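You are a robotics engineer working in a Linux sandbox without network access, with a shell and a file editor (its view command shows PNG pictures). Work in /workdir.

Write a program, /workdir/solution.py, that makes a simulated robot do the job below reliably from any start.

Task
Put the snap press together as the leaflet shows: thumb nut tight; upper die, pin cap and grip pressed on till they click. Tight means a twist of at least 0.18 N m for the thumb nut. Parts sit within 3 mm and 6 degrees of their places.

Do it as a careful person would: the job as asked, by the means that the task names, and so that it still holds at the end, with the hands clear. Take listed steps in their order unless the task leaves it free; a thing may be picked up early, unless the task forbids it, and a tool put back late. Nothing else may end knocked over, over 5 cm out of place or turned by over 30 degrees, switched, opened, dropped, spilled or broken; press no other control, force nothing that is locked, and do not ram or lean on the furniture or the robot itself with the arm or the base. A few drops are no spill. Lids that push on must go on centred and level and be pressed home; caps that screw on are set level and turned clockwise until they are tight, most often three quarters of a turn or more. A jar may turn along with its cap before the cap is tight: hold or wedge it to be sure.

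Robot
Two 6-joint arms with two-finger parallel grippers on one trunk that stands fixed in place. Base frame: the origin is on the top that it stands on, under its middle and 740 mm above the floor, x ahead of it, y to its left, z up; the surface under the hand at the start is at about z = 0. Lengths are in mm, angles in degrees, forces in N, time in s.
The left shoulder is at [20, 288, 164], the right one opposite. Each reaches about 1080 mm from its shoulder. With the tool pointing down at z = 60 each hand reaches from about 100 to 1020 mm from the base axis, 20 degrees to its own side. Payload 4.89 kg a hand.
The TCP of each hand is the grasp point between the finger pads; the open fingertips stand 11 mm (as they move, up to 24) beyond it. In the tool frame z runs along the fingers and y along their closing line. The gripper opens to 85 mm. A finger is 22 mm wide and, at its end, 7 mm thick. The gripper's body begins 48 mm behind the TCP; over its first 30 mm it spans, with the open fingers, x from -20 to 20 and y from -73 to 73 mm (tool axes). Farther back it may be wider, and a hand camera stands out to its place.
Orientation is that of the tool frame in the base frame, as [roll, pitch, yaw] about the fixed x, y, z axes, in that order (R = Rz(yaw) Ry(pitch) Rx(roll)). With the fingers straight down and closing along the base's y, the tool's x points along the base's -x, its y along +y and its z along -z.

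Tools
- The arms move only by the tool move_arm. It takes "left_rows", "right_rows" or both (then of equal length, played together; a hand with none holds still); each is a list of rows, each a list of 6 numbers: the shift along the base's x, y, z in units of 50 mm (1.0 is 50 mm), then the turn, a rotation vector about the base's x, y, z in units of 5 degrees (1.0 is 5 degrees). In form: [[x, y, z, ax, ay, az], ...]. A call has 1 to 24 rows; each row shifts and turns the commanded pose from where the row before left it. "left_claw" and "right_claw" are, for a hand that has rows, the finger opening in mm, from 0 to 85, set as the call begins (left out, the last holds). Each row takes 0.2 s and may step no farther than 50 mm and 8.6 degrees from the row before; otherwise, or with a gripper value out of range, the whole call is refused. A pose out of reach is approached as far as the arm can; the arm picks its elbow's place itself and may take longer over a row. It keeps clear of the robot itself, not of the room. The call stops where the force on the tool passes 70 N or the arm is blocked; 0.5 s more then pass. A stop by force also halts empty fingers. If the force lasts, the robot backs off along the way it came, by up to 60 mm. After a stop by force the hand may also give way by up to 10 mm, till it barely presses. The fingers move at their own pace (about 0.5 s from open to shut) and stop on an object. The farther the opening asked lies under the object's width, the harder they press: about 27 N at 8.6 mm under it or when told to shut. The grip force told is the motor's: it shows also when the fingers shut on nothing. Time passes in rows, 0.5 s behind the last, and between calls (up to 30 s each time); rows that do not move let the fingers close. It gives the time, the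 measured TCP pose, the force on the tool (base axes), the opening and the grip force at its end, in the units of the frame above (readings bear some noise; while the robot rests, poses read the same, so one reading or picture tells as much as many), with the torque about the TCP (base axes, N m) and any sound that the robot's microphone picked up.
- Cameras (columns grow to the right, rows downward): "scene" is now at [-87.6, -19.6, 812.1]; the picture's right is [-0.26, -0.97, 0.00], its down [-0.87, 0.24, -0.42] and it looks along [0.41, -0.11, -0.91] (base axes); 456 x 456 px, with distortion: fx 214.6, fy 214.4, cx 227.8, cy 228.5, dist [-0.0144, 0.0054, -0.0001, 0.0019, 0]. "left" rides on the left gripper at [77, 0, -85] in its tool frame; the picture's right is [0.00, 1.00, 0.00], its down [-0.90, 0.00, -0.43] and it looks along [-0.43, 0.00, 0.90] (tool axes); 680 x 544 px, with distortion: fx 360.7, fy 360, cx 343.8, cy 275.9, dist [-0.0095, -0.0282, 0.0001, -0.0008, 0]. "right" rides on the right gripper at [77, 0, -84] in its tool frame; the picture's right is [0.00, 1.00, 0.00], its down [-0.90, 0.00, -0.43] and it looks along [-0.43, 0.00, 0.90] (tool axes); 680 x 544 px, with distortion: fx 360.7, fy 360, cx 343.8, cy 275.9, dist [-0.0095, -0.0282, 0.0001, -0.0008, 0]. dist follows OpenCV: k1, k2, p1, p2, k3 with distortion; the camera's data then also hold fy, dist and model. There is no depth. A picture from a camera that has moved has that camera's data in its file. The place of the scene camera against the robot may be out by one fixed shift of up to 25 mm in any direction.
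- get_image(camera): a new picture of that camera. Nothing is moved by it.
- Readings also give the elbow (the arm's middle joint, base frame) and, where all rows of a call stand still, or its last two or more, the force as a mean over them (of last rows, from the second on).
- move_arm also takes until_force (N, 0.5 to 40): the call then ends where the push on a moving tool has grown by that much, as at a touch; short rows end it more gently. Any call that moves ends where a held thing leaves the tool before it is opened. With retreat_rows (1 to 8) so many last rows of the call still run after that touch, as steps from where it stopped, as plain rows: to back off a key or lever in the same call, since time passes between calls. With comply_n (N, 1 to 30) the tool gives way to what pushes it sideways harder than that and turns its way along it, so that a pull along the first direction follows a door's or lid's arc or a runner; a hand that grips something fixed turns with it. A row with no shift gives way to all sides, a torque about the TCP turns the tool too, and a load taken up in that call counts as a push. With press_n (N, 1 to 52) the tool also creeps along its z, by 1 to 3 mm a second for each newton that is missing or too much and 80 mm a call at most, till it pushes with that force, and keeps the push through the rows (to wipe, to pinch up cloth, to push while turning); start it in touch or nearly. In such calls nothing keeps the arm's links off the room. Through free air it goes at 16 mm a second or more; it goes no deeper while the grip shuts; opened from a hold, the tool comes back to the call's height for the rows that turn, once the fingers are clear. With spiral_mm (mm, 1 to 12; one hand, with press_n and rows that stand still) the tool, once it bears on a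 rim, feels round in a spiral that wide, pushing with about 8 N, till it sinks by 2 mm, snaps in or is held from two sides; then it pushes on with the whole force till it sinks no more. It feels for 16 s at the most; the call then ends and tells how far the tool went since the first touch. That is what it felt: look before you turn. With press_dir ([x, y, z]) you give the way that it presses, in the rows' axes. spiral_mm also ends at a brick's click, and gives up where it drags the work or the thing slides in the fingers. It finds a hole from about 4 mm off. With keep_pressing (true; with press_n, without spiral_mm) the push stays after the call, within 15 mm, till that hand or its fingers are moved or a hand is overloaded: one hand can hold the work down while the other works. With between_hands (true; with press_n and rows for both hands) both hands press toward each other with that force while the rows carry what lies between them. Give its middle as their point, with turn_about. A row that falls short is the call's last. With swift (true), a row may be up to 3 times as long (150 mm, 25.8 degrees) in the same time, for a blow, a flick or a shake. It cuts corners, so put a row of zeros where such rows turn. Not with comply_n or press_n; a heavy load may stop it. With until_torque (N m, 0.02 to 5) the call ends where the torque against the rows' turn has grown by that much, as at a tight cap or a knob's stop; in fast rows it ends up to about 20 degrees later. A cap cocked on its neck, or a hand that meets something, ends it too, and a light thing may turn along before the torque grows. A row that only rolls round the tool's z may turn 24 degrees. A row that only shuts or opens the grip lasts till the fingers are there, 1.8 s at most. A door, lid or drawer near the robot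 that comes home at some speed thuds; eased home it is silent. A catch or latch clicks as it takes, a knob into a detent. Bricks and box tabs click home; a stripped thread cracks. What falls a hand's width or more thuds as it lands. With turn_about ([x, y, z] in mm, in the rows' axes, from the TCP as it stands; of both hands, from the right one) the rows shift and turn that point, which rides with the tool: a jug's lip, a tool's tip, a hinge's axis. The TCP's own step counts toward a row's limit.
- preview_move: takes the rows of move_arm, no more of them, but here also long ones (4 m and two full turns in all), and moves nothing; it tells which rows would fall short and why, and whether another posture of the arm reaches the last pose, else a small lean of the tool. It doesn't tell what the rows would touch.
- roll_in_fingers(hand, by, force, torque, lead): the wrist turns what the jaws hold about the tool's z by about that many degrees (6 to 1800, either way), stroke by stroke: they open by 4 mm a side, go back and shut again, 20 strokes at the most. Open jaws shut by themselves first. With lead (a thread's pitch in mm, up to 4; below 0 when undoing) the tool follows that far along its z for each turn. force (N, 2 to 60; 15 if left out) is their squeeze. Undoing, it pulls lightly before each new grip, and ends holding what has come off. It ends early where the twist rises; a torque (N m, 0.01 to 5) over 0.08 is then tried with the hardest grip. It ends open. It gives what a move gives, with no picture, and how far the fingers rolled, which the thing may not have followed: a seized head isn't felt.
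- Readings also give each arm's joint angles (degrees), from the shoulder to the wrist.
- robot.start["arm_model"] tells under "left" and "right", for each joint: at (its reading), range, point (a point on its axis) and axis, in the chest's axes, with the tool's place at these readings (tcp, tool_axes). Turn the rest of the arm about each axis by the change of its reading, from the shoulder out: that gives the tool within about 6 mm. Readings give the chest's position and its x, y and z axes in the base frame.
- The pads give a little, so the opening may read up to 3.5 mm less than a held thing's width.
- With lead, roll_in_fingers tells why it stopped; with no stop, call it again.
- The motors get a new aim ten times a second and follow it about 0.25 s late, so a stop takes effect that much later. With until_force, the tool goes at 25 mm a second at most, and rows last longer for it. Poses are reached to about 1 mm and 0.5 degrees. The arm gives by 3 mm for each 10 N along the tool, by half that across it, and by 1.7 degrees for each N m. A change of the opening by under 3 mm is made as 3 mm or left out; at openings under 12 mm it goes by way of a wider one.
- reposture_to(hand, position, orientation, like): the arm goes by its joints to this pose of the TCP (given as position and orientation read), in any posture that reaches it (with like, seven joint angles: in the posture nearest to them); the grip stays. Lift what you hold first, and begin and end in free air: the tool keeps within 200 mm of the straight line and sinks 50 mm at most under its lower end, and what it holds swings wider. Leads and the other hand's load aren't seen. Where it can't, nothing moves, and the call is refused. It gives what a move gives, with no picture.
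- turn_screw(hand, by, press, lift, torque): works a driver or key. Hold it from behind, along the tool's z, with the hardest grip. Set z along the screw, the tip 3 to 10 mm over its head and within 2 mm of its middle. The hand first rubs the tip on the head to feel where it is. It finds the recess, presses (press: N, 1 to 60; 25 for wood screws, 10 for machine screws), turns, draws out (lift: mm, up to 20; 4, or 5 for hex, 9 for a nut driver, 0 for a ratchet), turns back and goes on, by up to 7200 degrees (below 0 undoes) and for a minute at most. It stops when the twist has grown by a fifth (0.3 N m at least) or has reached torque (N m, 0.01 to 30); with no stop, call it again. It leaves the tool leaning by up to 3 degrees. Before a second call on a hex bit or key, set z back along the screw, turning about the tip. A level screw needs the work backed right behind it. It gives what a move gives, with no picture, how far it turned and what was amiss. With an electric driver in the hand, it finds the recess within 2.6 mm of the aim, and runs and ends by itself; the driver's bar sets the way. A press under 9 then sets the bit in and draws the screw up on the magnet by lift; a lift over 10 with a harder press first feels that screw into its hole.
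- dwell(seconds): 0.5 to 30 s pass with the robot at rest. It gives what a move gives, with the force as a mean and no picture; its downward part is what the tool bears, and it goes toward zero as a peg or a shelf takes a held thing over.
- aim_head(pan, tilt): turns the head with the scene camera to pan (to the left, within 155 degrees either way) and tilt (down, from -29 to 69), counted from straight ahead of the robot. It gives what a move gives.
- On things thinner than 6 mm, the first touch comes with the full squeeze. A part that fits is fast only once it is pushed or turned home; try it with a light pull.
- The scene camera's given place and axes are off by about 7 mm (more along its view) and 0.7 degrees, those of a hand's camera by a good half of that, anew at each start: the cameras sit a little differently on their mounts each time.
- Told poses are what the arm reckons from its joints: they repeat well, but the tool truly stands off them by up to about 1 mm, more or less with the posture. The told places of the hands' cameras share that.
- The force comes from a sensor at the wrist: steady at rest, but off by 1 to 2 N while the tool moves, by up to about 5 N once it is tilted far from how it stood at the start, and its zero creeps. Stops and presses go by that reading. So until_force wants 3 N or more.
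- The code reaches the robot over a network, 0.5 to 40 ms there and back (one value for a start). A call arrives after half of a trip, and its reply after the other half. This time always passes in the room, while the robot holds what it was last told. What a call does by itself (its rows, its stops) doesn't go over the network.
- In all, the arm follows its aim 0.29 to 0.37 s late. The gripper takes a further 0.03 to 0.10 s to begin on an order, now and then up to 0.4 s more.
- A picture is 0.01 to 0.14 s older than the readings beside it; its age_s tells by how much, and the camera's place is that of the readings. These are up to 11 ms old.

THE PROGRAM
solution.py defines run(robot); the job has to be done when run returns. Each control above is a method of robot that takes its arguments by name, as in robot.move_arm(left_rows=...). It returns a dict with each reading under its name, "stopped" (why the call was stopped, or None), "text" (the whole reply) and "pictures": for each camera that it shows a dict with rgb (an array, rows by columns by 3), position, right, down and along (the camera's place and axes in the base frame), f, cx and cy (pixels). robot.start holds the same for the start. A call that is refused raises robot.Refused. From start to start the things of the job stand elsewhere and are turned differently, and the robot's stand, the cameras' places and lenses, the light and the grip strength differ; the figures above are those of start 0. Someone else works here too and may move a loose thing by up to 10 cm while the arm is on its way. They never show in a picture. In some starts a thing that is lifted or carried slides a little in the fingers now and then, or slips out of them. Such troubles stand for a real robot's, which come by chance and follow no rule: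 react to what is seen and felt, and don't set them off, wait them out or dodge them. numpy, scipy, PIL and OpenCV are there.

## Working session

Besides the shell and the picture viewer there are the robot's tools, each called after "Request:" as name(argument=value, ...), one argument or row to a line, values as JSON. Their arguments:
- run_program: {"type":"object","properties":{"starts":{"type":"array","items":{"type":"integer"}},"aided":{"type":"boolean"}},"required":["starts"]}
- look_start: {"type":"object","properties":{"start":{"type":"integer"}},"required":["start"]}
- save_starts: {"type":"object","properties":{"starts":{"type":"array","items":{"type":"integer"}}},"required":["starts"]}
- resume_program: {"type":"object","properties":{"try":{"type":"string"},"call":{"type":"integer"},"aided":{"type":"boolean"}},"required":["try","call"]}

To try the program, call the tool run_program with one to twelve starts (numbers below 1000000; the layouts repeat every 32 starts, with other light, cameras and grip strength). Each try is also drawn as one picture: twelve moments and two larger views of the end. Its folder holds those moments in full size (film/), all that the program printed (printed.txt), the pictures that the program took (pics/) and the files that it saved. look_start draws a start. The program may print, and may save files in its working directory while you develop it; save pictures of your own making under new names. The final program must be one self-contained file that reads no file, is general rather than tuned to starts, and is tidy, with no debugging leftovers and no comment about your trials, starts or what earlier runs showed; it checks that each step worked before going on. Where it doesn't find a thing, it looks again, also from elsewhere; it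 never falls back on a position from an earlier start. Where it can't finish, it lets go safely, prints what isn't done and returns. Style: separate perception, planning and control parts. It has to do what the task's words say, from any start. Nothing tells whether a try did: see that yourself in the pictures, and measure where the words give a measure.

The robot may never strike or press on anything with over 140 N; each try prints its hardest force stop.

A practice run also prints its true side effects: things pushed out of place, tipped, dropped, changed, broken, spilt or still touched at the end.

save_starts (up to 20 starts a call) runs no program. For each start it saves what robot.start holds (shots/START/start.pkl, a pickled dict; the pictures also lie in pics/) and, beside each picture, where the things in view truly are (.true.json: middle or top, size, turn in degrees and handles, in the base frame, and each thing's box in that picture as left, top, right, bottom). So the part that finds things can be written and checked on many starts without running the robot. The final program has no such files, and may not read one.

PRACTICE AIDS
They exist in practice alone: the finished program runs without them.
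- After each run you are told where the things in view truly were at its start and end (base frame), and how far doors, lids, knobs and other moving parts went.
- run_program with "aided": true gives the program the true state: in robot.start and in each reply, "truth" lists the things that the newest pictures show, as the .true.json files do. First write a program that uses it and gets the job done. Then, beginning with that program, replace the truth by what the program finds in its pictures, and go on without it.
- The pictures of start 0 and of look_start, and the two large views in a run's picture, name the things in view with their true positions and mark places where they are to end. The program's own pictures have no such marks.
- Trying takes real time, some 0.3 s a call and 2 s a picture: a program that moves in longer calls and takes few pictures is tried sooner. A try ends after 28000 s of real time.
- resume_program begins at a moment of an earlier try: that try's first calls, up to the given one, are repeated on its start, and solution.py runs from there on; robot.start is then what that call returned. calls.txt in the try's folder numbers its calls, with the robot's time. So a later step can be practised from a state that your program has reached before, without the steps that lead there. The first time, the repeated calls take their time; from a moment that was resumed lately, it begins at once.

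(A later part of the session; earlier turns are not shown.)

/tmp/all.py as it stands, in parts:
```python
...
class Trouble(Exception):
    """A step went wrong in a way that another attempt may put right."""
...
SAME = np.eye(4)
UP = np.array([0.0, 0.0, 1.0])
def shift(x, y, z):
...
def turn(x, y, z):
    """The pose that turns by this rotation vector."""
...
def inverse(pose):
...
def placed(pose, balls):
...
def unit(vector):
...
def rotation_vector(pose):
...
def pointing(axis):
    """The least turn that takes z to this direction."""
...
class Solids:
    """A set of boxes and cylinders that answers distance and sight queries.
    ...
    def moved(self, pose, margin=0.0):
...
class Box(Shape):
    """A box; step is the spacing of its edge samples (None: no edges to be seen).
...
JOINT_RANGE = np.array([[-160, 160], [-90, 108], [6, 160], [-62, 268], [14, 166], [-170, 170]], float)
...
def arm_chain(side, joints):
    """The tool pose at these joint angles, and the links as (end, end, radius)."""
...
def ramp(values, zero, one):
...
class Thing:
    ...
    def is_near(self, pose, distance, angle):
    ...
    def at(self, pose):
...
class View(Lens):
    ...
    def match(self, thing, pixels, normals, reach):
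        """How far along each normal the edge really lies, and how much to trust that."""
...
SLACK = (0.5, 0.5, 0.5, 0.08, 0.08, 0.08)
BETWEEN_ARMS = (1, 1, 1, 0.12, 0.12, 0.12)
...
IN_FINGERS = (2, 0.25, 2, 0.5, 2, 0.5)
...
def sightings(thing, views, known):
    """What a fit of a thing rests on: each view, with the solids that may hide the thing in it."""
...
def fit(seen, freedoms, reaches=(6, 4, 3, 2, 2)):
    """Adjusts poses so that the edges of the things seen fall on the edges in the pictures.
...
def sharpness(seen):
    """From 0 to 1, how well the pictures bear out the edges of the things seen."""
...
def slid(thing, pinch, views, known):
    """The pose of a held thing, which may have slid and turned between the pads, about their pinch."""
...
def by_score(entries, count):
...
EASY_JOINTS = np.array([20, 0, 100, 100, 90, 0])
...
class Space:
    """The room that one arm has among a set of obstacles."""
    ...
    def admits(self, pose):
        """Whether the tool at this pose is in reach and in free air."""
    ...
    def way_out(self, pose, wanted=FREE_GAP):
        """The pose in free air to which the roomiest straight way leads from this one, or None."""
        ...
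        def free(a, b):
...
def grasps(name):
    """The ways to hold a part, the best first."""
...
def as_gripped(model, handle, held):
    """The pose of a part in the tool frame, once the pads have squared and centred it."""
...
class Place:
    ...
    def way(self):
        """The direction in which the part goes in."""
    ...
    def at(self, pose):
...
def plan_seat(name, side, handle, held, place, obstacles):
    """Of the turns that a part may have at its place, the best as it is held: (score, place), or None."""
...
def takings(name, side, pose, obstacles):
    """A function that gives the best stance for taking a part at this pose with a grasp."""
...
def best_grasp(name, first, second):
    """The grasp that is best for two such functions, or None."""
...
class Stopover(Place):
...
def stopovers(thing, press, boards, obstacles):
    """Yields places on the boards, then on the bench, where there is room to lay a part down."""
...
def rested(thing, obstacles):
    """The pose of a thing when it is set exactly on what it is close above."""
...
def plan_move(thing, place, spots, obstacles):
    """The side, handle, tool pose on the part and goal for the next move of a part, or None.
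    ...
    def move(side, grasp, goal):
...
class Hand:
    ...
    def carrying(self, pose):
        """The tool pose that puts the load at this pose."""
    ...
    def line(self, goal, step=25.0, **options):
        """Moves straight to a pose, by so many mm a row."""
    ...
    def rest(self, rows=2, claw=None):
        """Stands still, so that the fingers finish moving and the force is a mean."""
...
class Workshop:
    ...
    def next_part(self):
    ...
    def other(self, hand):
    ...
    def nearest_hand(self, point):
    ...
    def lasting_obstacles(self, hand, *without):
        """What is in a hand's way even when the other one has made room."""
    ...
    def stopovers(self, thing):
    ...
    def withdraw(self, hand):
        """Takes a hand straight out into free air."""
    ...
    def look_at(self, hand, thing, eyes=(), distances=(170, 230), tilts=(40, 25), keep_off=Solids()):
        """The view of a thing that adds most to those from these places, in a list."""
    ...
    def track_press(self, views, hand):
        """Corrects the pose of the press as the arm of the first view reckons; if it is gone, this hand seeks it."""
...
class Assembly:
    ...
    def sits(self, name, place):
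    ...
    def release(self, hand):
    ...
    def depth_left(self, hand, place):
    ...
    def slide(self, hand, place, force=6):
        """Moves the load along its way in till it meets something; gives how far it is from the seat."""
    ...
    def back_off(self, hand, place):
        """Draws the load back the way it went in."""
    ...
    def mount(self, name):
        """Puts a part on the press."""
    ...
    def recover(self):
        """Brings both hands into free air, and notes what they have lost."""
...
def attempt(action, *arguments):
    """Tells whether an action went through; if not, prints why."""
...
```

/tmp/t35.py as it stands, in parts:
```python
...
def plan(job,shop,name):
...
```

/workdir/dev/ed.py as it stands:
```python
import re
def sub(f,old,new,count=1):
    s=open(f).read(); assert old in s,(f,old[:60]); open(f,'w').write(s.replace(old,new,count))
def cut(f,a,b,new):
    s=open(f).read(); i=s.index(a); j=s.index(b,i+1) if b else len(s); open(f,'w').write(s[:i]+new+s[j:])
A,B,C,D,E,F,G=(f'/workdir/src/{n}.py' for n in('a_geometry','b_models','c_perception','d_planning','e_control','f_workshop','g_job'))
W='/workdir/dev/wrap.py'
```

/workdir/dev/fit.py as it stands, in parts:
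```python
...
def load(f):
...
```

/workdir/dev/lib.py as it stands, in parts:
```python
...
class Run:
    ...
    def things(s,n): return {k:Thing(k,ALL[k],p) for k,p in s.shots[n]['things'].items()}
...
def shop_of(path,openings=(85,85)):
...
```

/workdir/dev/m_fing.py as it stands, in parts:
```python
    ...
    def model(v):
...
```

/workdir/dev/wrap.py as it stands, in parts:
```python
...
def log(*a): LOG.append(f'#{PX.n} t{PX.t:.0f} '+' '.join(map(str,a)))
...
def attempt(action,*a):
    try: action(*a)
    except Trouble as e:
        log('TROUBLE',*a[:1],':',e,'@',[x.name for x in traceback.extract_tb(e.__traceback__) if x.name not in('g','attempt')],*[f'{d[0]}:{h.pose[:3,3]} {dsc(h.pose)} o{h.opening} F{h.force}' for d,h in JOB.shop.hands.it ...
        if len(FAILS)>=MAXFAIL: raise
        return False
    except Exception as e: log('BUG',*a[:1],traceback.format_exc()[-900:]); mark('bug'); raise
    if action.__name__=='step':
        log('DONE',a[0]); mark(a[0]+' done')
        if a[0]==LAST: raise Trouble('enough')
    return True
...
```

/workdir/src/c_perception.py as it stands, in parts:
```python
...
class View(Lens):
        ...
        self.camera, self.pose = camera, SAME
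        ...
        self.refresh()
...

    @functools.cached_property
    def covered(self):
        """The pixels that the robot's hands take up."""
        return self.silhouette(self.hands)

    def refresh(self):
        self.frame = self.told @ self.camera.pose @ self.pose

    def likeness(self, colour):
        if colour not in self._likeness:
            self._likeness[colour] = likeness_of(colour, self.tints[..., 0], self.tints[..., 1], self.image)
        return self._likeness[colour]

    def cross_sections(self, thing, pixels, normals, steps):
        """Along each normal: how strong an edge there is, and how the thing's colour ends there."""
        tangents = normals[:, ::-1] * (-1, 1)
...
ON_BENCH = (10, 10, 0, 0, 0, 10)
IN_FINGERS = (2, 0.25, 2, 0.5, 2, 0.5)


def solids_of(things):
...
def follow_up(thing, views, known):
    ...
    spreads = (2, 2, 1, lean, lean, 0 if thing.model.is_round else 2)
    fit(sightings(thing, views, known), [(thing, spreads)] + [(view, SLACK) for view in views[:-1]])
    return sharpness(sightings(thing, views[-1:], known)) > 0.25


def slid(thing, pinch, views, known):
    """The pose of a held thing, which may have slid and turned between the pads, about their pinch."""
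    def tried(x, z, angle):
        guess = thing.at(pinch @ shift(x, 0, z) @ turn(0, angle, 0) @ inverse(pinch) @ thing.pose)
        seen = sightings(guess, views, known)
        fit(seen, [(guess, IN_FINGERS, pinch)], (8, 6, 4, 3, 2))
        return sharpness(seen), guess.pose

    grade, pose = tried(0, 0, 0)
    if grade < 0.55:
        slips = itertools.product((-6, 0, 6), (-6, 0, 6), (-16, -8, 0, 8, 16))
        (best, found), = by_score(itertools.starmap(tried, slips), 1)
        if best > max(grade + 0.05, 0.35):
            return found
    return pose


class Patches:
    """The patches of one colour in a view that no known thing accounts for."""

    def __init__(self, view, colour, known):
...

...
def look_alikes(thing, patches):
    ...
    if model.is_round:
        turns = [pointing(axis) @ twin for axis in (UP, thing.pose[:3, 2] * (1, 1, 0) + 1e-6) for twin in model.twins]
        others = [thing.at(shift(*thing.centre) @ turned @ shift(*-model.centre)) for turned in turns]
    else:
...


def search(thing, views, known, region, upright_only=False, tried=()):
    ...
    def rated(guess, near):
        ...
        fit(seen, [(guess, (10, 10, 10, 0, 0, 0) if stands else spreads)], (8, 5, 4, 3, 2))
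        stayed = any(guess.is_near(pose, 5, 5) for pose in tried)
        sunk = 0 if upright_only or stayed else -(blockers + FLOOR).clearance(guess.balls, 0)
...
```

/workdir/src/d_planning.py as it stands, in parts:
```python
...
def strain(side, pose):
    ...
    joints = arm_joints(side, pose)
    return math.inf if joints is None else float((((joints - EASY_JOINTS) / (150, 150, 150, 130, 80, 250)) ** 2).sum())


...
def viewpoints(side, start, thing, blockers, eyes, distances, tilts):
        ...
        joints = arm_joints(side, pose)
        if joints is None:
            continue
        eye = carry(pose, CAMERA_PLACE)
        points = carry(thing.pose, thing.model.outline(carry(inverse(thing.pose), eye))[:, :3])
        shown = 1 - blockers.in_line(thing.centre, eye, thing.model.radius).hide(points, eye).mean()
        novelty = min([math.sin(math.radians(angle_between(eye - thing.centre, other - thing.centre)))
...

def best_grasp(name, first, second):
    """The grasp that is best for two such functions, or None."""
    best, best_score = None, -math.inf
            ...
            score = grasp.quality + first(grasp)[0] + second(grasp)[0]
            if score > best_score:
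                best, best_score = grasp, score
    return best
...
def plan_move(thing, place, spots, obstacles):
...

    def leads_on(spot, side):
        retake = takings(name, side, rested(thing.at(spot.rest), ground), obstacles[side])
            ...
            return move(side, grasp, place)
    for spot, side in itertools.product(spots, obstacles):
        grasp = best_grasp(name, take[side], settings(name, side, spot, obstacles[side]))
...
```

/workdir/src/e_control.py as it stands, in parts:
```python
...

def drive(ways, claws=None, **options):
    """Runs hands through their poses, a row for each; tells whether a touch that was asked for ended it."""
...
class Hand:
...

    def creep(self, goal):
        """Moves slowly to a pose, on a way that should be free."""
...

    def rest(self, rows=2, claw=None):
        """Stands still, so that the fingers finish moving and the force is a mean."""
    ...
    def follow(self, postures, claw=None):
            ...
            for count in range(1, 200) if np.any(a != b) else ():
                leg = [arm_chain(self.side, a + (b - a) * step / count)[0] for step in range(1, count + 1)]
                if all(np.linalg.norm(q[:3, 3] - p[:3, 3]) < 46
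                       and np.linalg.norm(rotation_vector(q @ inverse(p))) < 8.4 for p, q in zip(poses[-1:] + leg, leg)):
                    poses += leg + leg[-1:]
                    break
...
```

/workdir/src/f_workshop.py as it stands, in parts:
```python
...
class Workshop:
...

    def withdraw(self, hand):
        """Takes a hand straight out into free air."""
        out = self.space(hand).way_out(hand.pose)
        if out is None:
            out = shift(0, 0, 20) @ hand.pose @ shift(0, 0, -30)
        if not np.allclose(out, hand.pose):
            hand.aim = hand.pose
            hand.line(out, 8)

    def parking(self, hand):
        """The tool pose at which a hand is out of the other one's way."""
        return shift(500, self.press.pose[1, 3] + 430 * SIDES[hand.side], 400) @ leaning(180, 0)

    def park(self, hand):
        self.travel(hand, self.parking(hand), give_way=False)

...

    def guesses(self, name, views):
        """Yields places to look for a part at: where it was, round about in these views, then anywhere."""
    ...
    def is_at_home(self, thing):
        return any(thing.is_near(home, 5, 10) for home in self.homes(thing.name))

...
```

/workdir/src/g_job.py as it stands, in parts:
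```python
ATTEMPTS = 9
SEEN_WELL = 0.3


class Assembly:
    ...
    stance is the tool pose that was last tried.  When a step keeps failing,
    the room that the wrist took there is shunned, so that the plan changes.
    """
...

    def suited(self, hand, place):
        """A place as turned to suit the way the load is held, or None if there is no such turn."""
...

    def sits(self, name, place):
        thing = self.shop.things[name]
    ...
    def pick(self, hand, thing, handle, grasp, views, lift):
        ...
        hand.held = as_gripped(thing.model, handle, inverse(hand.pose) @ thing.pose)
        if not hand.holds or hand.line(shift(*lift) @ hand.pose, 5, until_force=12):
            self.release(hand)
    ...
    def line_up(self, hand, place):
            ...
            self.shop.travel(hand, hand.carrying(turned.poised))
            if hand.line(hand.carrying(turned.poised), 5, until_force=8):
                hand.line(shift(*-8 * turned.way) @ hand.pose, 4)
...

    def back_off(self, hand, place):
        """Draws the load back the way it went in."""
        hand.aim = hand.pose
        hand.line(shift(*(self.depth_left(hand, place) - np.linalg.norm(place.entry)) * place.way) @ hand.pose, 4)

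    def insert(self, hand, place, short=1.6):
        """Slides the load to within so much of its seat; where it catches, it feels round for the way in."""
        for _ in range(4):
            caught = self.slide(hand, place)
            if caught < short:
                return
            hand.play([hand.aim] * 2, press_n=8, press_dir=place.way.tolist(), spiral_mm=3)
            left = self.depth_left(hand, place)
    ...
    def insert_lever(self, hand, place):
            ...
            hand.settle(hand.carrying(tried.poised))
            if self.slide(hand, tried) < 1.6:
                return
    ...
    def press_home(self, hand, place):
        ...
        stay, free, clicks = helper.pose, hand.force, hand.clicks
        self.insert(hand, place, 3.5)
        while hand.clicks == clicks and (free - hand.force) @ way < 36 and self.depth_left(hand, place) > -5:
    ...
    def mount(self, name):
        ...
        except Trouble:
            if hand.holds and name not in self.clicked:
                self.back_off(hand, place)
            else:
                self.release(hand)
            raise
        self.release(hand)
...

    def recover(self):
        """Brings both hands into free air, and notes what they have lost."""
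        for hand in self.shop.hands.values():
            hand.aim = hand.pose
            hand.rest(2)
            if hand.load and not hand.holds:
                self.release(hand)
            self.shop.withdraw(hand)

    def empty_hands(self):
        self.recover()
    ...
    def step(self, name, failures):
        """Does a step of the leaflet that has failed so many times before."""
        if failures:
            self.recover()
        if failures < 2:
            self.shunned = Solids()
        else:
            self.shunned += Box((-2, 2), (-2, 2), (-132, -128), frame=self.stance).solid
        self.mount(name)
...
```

View /tmp/o.png

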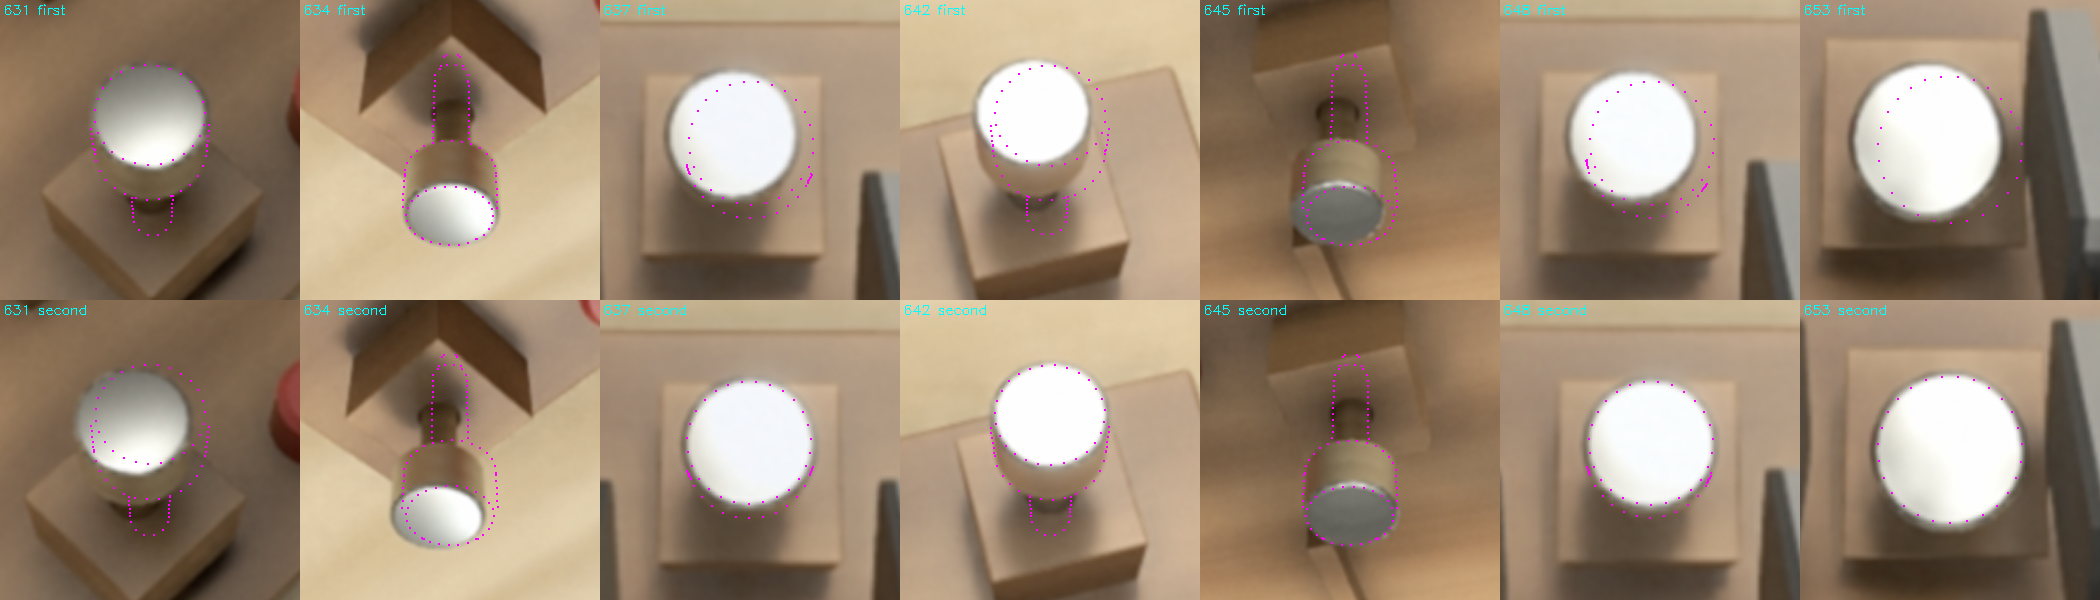

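```bash
cd /workdir && cat > /tmp/e5.py <<'E'
exec(open('/workdir/dev/ed.py').read())
# perception
cut(C,'''    fit(sightings(thing, views, known), [(thing, spreads)] + [(view, SLACK)''','''def slid''','''    for reaches, slack in (((6, 4, 3, 2, 2), SLACK), ((14, 10, 6, 4, 3, 2), BETWEEN_ARMS)):
        fit(sightings(thing, views, known), [(thing, spreads)] + [(view, slack) for view in views[:-1]], reaches)
        grade = sharpness(sightings(thing, views[-1:], known))
        if grade > 0.4:
            break
    return grade > 0.25


''')
cut(C,'''def slid''','''class Patches''','''def slid(thing, pinch, views, known):
    """The pose of a held thing, which may have slid and turned between the pads, about their pinch."""
    def tried(x, z, angle, spreads):
        guess = thing.at(pinch @ shift(x, 0, z) @ turn(0, angle, 0) @ inverse(pinch) @ thing.pose)
        seen = sightings(guess, views, known)
        fit(seen, [(guess, spreads, pinch)], (8, 6, 4, 3, 2))
        return sharpness(seen), guess.pose

    grade, pose = tried(0, 0, 0, IN_FINGERS)
    for doubtful, slips in (
            (0.55, itertools.product((-6, 0, 6), (-6, 0, 6), (-16, -8, 0, 8, 16), [IN_FINGERS])),
            (0.35, itertools.product((-8, 0, 8), (-8, 0, 8), range(-48, 49, 12), [ASKEW_IN_FINGERS]))):
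        if grade < doubtful:
            (best, found), = by_score(itertools.starmap(tried, slips), 1)
            if best > max(grade + 0.05, 0.35):
                grade, pose = best, found
    return pose


''')
sub(C,'''IN_FINGERS = (2, 0.25, 2, 0.5, 2, 0.5)
''','''IN_FINGERS = (2, 0.25, 2, 0.5, 2, 0.5)
ASKEW_IN_FINGERS = (3, 0.5, 3, 4, 4, 4)
''')
sub(C,'''        turns = [pointing(axis) @ twin for axis in (UP, thing.pose[:3, 2] * (1, 1, 0) + 1e-6) for twin in model.twins]
''','''        axes = UP, UP + 0.02, thing.pose[:3, 2] * (1, 1, 0) + 1e-6
        turns = [pointing(axis) @ twin for axis in axes for twin in model.twins]
''')
sub(C,'stayed = any(guess.is_near(pose, 5, 5) for pose in tried)','stayed = any(guess.is_near(pose, 7, 10) for pose in tried)')
sub(F,'return any(thing.is_near(home, 5, 10) for home','return any(thing.is_near(home, 7, 10) for home')
# planning
sub(D,'''    return math.inf if joints is None else float((((joints - EASY_JOINTS) / (150, 150, 150, 130, 80, 250)) ** 2).sum())
''','''    if joints is None:
        return math.inf
    spare = np.abs(JOINT_RANGE - joints[:, None]).min()
    return float((((joints - EASY_JOINTS) / (150, 150, 150, 130, 80, 250)) ** 2).sum() + ramp(spare, 20, 0))
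''')
sub(D,'''def best_grasp(name, first, second):
    """The grasp that is best for two such functions, or None."""''','''def best_grasp(name, first, second, is_fit=bool):
    """The grasp that is best for two such functions and passes a last test, or None."""''')
sub(D,'''            if score > best_score:
                best, best_score = grasp, score''','''            if score > best_score and is_fit(grasp):
                best, best_score = grasp, score''')
cut(D,'''    def leads_on(spot, side):''','''    for spot, side in itertools''','''    @functools.cache
    def gets_there(side, grasp):
        held = as_gripped(thing.model, grasp.handle, inverse(grasp.poses[0]))
        space = Space(side, obstacles[side], grasp.handle.width, load=placed(held, thing.model.balls))
        before = space.way_out(mount[side](grasp)[1].poised @ inverse(held))
        return before is not None and space.admits(before)

    def leads_on(spot, side):
        retake = takings(name, side, rested(thing.at(spot.rest), ground), obstacles[side])
        return any(mount[side](grasp) and retake(grasp) and gets_there(side, grasp) for grasp in grasps(name))

    for side in obstacles:
        if grasp := best_grasp(name, mount[side], take[side], functools.partial(gets_there, side)):
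            return move(side, grasp, place)
''')
# control
cut(E,'''    def creep(self, goal):''','''    def rest(''','''    def feel(self, goal, force=8):
        """Moves slowly to a pose; tells whether it met something on the way."""
        behind = self.force @ unit((goal - self.aim)[:3, 3])
        return self.line(goal, 5, until_force=force + float(np.clip(behind - 3, 0, 25)))

    def creep(self, goal):
        """Moves slowly to a pose, on a way that should be free."""
        if self.feel(goal):
            raise Trouble(f"the {self.side} hand touched something on its way")

    def relax(self):
        """Gives way to whatever the hand is pushing or pulling on."""
        for _ in range(4):
            self.aim = self.pose
            self.rest(3)
            if np.linalg.norm(self.force) < 10:
                return
            self.line(shift(*5 * unit(self.force)) @ self.pose, 3)

''')
sub(E,'''                leg = [arm_chain(self.side, a + (b - a) * step / count)[0] for step in range(1, count + 1)]
                if all(np.linalg.norm(q[:3, 3] - p[:3, 3]) < 46
                       and np.linalg.norm(rotation_vector(q @ inverse(p))) < 8.4 for p, q in zip(poses[-1:] + leg, leg)):
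''','''                leg = [arm_chain(self.side, a + (b - a) * step / count)[0] for step in range(1, count + 1)]
                if all(map(fits_a_row, poses[-1:] + leg, leg)):
''')
sub(E,'''def drive(ways''','''def fits_a_row(a, b):
    return np.linalg.norm((b - a)[:3, 3]) < 46 and np.linalg.norm(rotation_vector(b @ inverse(a))) < 8.4


def drive(ways''')
# workshop
cut(F,'''    def withdraw(self, hand):''','''    def parking''','''    def withdraw(self, hand):
        """Takes a hand straight out into free air; where it meets something, it goes back and tries another way."""
        start = hand.pose
        out = self.space(hand).way_out(start)
        if out is start:
            return
        for goal in (out, shift(0, 0, 20) @ start @ shift(0, 0, -30), start @ shift(0, 0, -30), shift(0, 0, 30) @ start):
            if goal is not None:
                hand.aim = hand.pose
                if not hand.feel(goal):
                    return
                hand.line(start, 5)
        raise Trouble(f"the {hand.side} hand is caught")

''')
sub(F,'''    def guesses(self''','''    def check_press(self):
        """Has a free hand make sure, from well away, that the press is where it is thought to be."""
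        for hand in self.hands.values():
            if not hand.load and (views := self.look_at(hand, self.press, distances=(300, 360), tilts=(35, 20))):
                self.track_press(views, hand)
                return

    def guesses(self''')
# job
cut(G,'''    def suited(self''','''    def sits(''','''    def obstacles(self, hand, thing):
        return self.shop.lasting_obstacles(hand, thing) + self.shunned

    def suited(self, hand, place):
        """A place as turned to suit the way the load is held, or None if there is no such turn."""
        obstacles = self.obstacles(hand, hand.load).moved(SAME, 1)
        setting = plan_seat(hand.load.name, hand.side, hand.handle, hand.held, place, obstacles)
        return setting and setting[1]

    def next_move(self, thing, place):
        shop = self.shop
        near = shop.nearest_hand(thing.centre)
        obstacles = {hand.side: self.obstacles(hand, thing) for hand in (near, shop.other(near))}
        if move := plan_move(thing, place, shop.stopovers(thing), obstacles):
            return move
        if not len(self.shunned.rows):
            raise Trouble(f"there is no way to take the {thing.name}")
        self.shunned = Solids()
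        return self.next_move(thing, place)

''')
sub(G,'''    the room that the wrist took there is shunned''','''    the room that the camera took there is shunned''')
sub(G,'Box((-2, 2), (-2, 2), (-132, -128), frame=self.stance)','Box((70, 110), (-22, 22), (-125, -80), frame=self.stance)')
sub(G,'''hand.line(shift(*lift) @ hand.pose, 5, until_force=12):''','''hand.feel(shift(*lift) @ hand.pose, 12):''')
sub(G,'''            if hand.line(hand.carrying(turned.poised), 5, until_force=8):''','''            if hand.feel(hand.carrying(turned.poised)):''')
cut(G,'''    def back_off''','''        for _ in range(4):
            caught''','''    def back_off(self, hand, place):
        """Draws the load back the way it went in; tells whether it came."""
        hand.aim = start = hand.pose
        stuck = hand.feel(shift(*(self.depth_left(hand, place) - np.linalg.norm(place.entry)) * place.way) @ start)
        if stuck:
            hand.line(start, 5)
        return not stuck

    def insert(self, hand, place):
        """Slides the load up to its seat; where it catches, it feels round for the way in."""
        short = 2.5 if hand.load.name == "return spring" else SEAT_PLAY
''')
sub(G,'if self.slide(hand, tried) < 1.6:','if self.slide(hand, tried) < SEAT_PLAY:')
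sub(G,'self.insert(hand, place, 3.5)','self.insert(hand, place)')
sub(G,'''SEEN_WELL = 0.3
''','''SEEN_WELL = 0.3
SEAT_PLAY = 3.5
''')
sub(G,'''            if hand.holds and name not in self.clicked:
                self.back_off(hand, place)
            else:
                self.release(hand)
''','''            if name in self.clicked or not hand.holds or not self.back_off(hand, place):
                self.release(hand)
''')
cut(G,'''    def recover(self):''','''    def empty_hands''','''    def recover(self):
        """Brings both hands into free air; they open on what they have lost or what holds fast."""
        for hand in self.shop.hands.values():
            hand.relax()
            if hand.load and not (hand.holds and attempt(self.shop.withdraw, hand)):
                self.release(hand)
            self.shop.withdraw(hand)

''')
sub(G,'''        if failures:
            self.recover()
''','''        if failures:
            self.recover()
            self.shop.check_press()
''')
sub(W,"log('TROUBLE',*a[:1],':'","log('TROUBLE',*[x for x in a[:1] if isinstance(x,str)],':'")
E
python3 /tmp/e5.py; cat > /tmp/t50.py <<'E'
exec(open('/tmp/t35.py').read().split("if __name__")[0])
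def allplans(run):
    L=open(f'/workdir/runs/{run}/log.txt').read().splitlines(); last=None
    for l in L:
        m=re.match(r'#(\d+) t\d+ == state (survey|.* done)',l)
        if m:
            job,shop=shop_of(f'/workdir/runs/{run}/state{m[1]}.pkl'); n=shop.next_part()
            if n and n in shop.things: plan(job,shop,n)
if __name__=='__main__':
  for r in sys.argv[1:]: allplans(r)
E
export OMP_NUM_THREADS=1; python3 /tmp/t50.py 039_start71 > /tmp/a.txt 2>&1 & (python3 /tmp/t50.py 038_start6; python3 -c "
exec(open('/tmp/t35.py').read().split('if __name__')[0])
plan(*shop_of('/workdir/runs/039_start64/state41.pkl'),'edge guide')
j,s=shop_of('/workdir/runs/039_start64/state82.pkl'); s.hands['right'].load=None; s.things['edge guide'].pose=shift(0,0,-32)@s.things['edge guide'].pose
plan(j,s,'edge guide')
") > /tmp/b.txt 2>&1; wait; cat /tmp/a.txt /tmp/b.txt
```

```text
edge guide [ 338.61 -251.93   21.06] ax[-0.07  0.    1.  ]: right w29.7 to seat tip r8.6 h63.1 pick h-69 t11 camdn set h180 t10 camdn 6s
thumb nut [352.5  373.16   7.72] ax[ 0. -0.  1.]: left w28 to seat tip r1.1 h4.1 pick h90 t10 camdn set h90 t10 camdn 4s
lower die [390.37 228.41  30.45] ax[0. 0. 1.]: left w19 to seat tip r7.0 h22.1 pick h150 t60 camup set h170 t60 camup 2s
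guide bushing [204.94 355.85  12.92] ax[-0.98  0.02  0.2 ]: left w30.5 to seat tip r3.7 h43.7 pick h135 t30 camup set h0 t100 camup 3s
return spring [371.98 170.54  12.63] ax[ 0. -0.  1.]: left w20.5 to seat tip r0.0 h19.0 pick h90 t0 camup set h-34 t0 camup 4s
ram [390.38 318.41  53.  ] ax[0. 0. 1.]: left w25 to seat tip r0.0 h76.6 pick h-106 t0 camup set h-58 t0 camdn 1s
upper die [270.4  228.44  16.  ] ax[-0. -0. -1.]: left w14 to small board[264.89 227.4   16.45] tip r1.3 h7.0 pick h160 t40 camup set h29 t127 camup 19s
press lever [ 414.08 -205.93   28.  ] ax[-0. -0.  1.]: right w13.8 to seat tip r8.0 h53.1 pick h27 t0 camdn set h112 t0 camdn 1s
pivot pin [ 259.19 -175.89   34.45] ax[-0. -0.  1.]: right w19 to seat tip r7.2 h49.0 pick h180 t40 camup set h20 t50 camdn 1s
pin cap [ 249.99 -222.95   13.69] ax[-0. -0.  1.]: left w20 to seat tip r0.5 h4.0 pick h100 t10 camup set h-151 t85 camdn 42s
lever grip [ 313.5  -403.09   10.76] ax[1.   0.06 0.01]: right w23 to seat tip r5.0 h55.1 pick h-176 t29 camup set h47 t77 camdn 4s
edge guide [ 374.47 -298.08   21.18] ax[-0.05 -0.03  1.  ]: right w29.7 to seat tip r5.9 h67.5 pick h81 t22 camdn set h0 t20 camdn 5s
thumb nut [227.3  269.73  12.21] ax[-0.68  0.02  0.73]: left w28 to seat tip r6.6 h10.0 pick h112 t14 camup set h-10 t50 camup 14s
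lower die [389.32 180.18  30.45] ax[ 0. -0.  1.]: left w19 to seat tip r7.0 h22.1 pick h160 t60 camup set h160 t60 camup 2s
guide bushing [337.33 337.21  18.59] ax[ 0. -0.  1.]: left w30.5 to seat tip r0.0 h29.0 pick h90 t0 camdn set h-102 t0 camup 1s
return spring [451.89 158.01  11.76] ax[ 1.    0.05 -0.06]: left w20.5 to seat tip r5.7 h19.2 pick h142 t4 camdn set h-60 t90 camup 8s
ram [389.06 270.18  53.  ] ax[ 0. -0.  1.]: left w25 to seat tip r0.0 h76.6 pick h101 t0 camup set h-120 t0 camdn 1s
upper die [269.36 179.86  16.  ] ax[-0.  0. -1.]: right w14 to small board[269.82 184.66  16.45] tip r0.0 h6.2 pick h170 t50 camup set h-102 t139 camup 21s
press lever [ 413.9  -252.81   28.  ] ax[ 0. -0.  1.]: right w13.8 to seat tip r8.0 h53.1 pick h167 t0 camdn set h-60 t0 camup 1s
pivot pin [ 258.91 -223.3    34.45] ax[ 0. -0.  1.]: right w19 to seat tip r7.2 h49.0 pick h170 t40 camup set h8 t51 camdn 2s
pin cap [ 258.02 -380.2    14.67] ax[-0. -0.  1.]: right w20 to seat tip r7.2 h10.0 pick h-100 t40 camdn set h141 t102 camdn 7s
lever grip [ 317.64 -418.78   17.06] ax[-0.05 -0.99 -0.15]: right w23 to seat tip r8.2 h32.6 pick h88 t18 camup set h9 t86 camdn 4s
edge guide [ 305.72 -358.46   18.45] ax[-0.54  0.04  0.84]: right w28.1 to press[ 416.52 -596.39    8.92] tip r7.6 h63.5 pick h-15 t3 camup set h110 t0 camup 48s
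edge guide [ 415.31 -602.96    2.18] ax[-0.  0.  1.]: right w4 to seat tip r7.0 h26.9 pick h-91 t30 camup set h180 t30 camup 2s
```

```bash
cd /workdir; wc -l src/*.py dev/wrap.py; ls runs | tail -20; nproc; free -g
```

```text
   375 src/a_geometry.py
   268 src/b_models.py
   522 src/c_perception.py
   437 src/d_planning.py
   151 src/e_control.py
   318 src/f_workshop.py
   396 src/g_job.py
   167 dev/wrap.py
  2634 total
026_start5
027_start5
028_start5
029_start5
030_start5
031_start5
032_start5
033_start5
034_start5
035_start5
036_start5
037_start5
038_start0
038_start1
038_start3
038_start4
038_start6
038_start7
039_start64
039_start71
2
               total        used        free      shared  buff/cache   available
Mem:               3           0           3           0           0           3
Swap:              0           0           0
```

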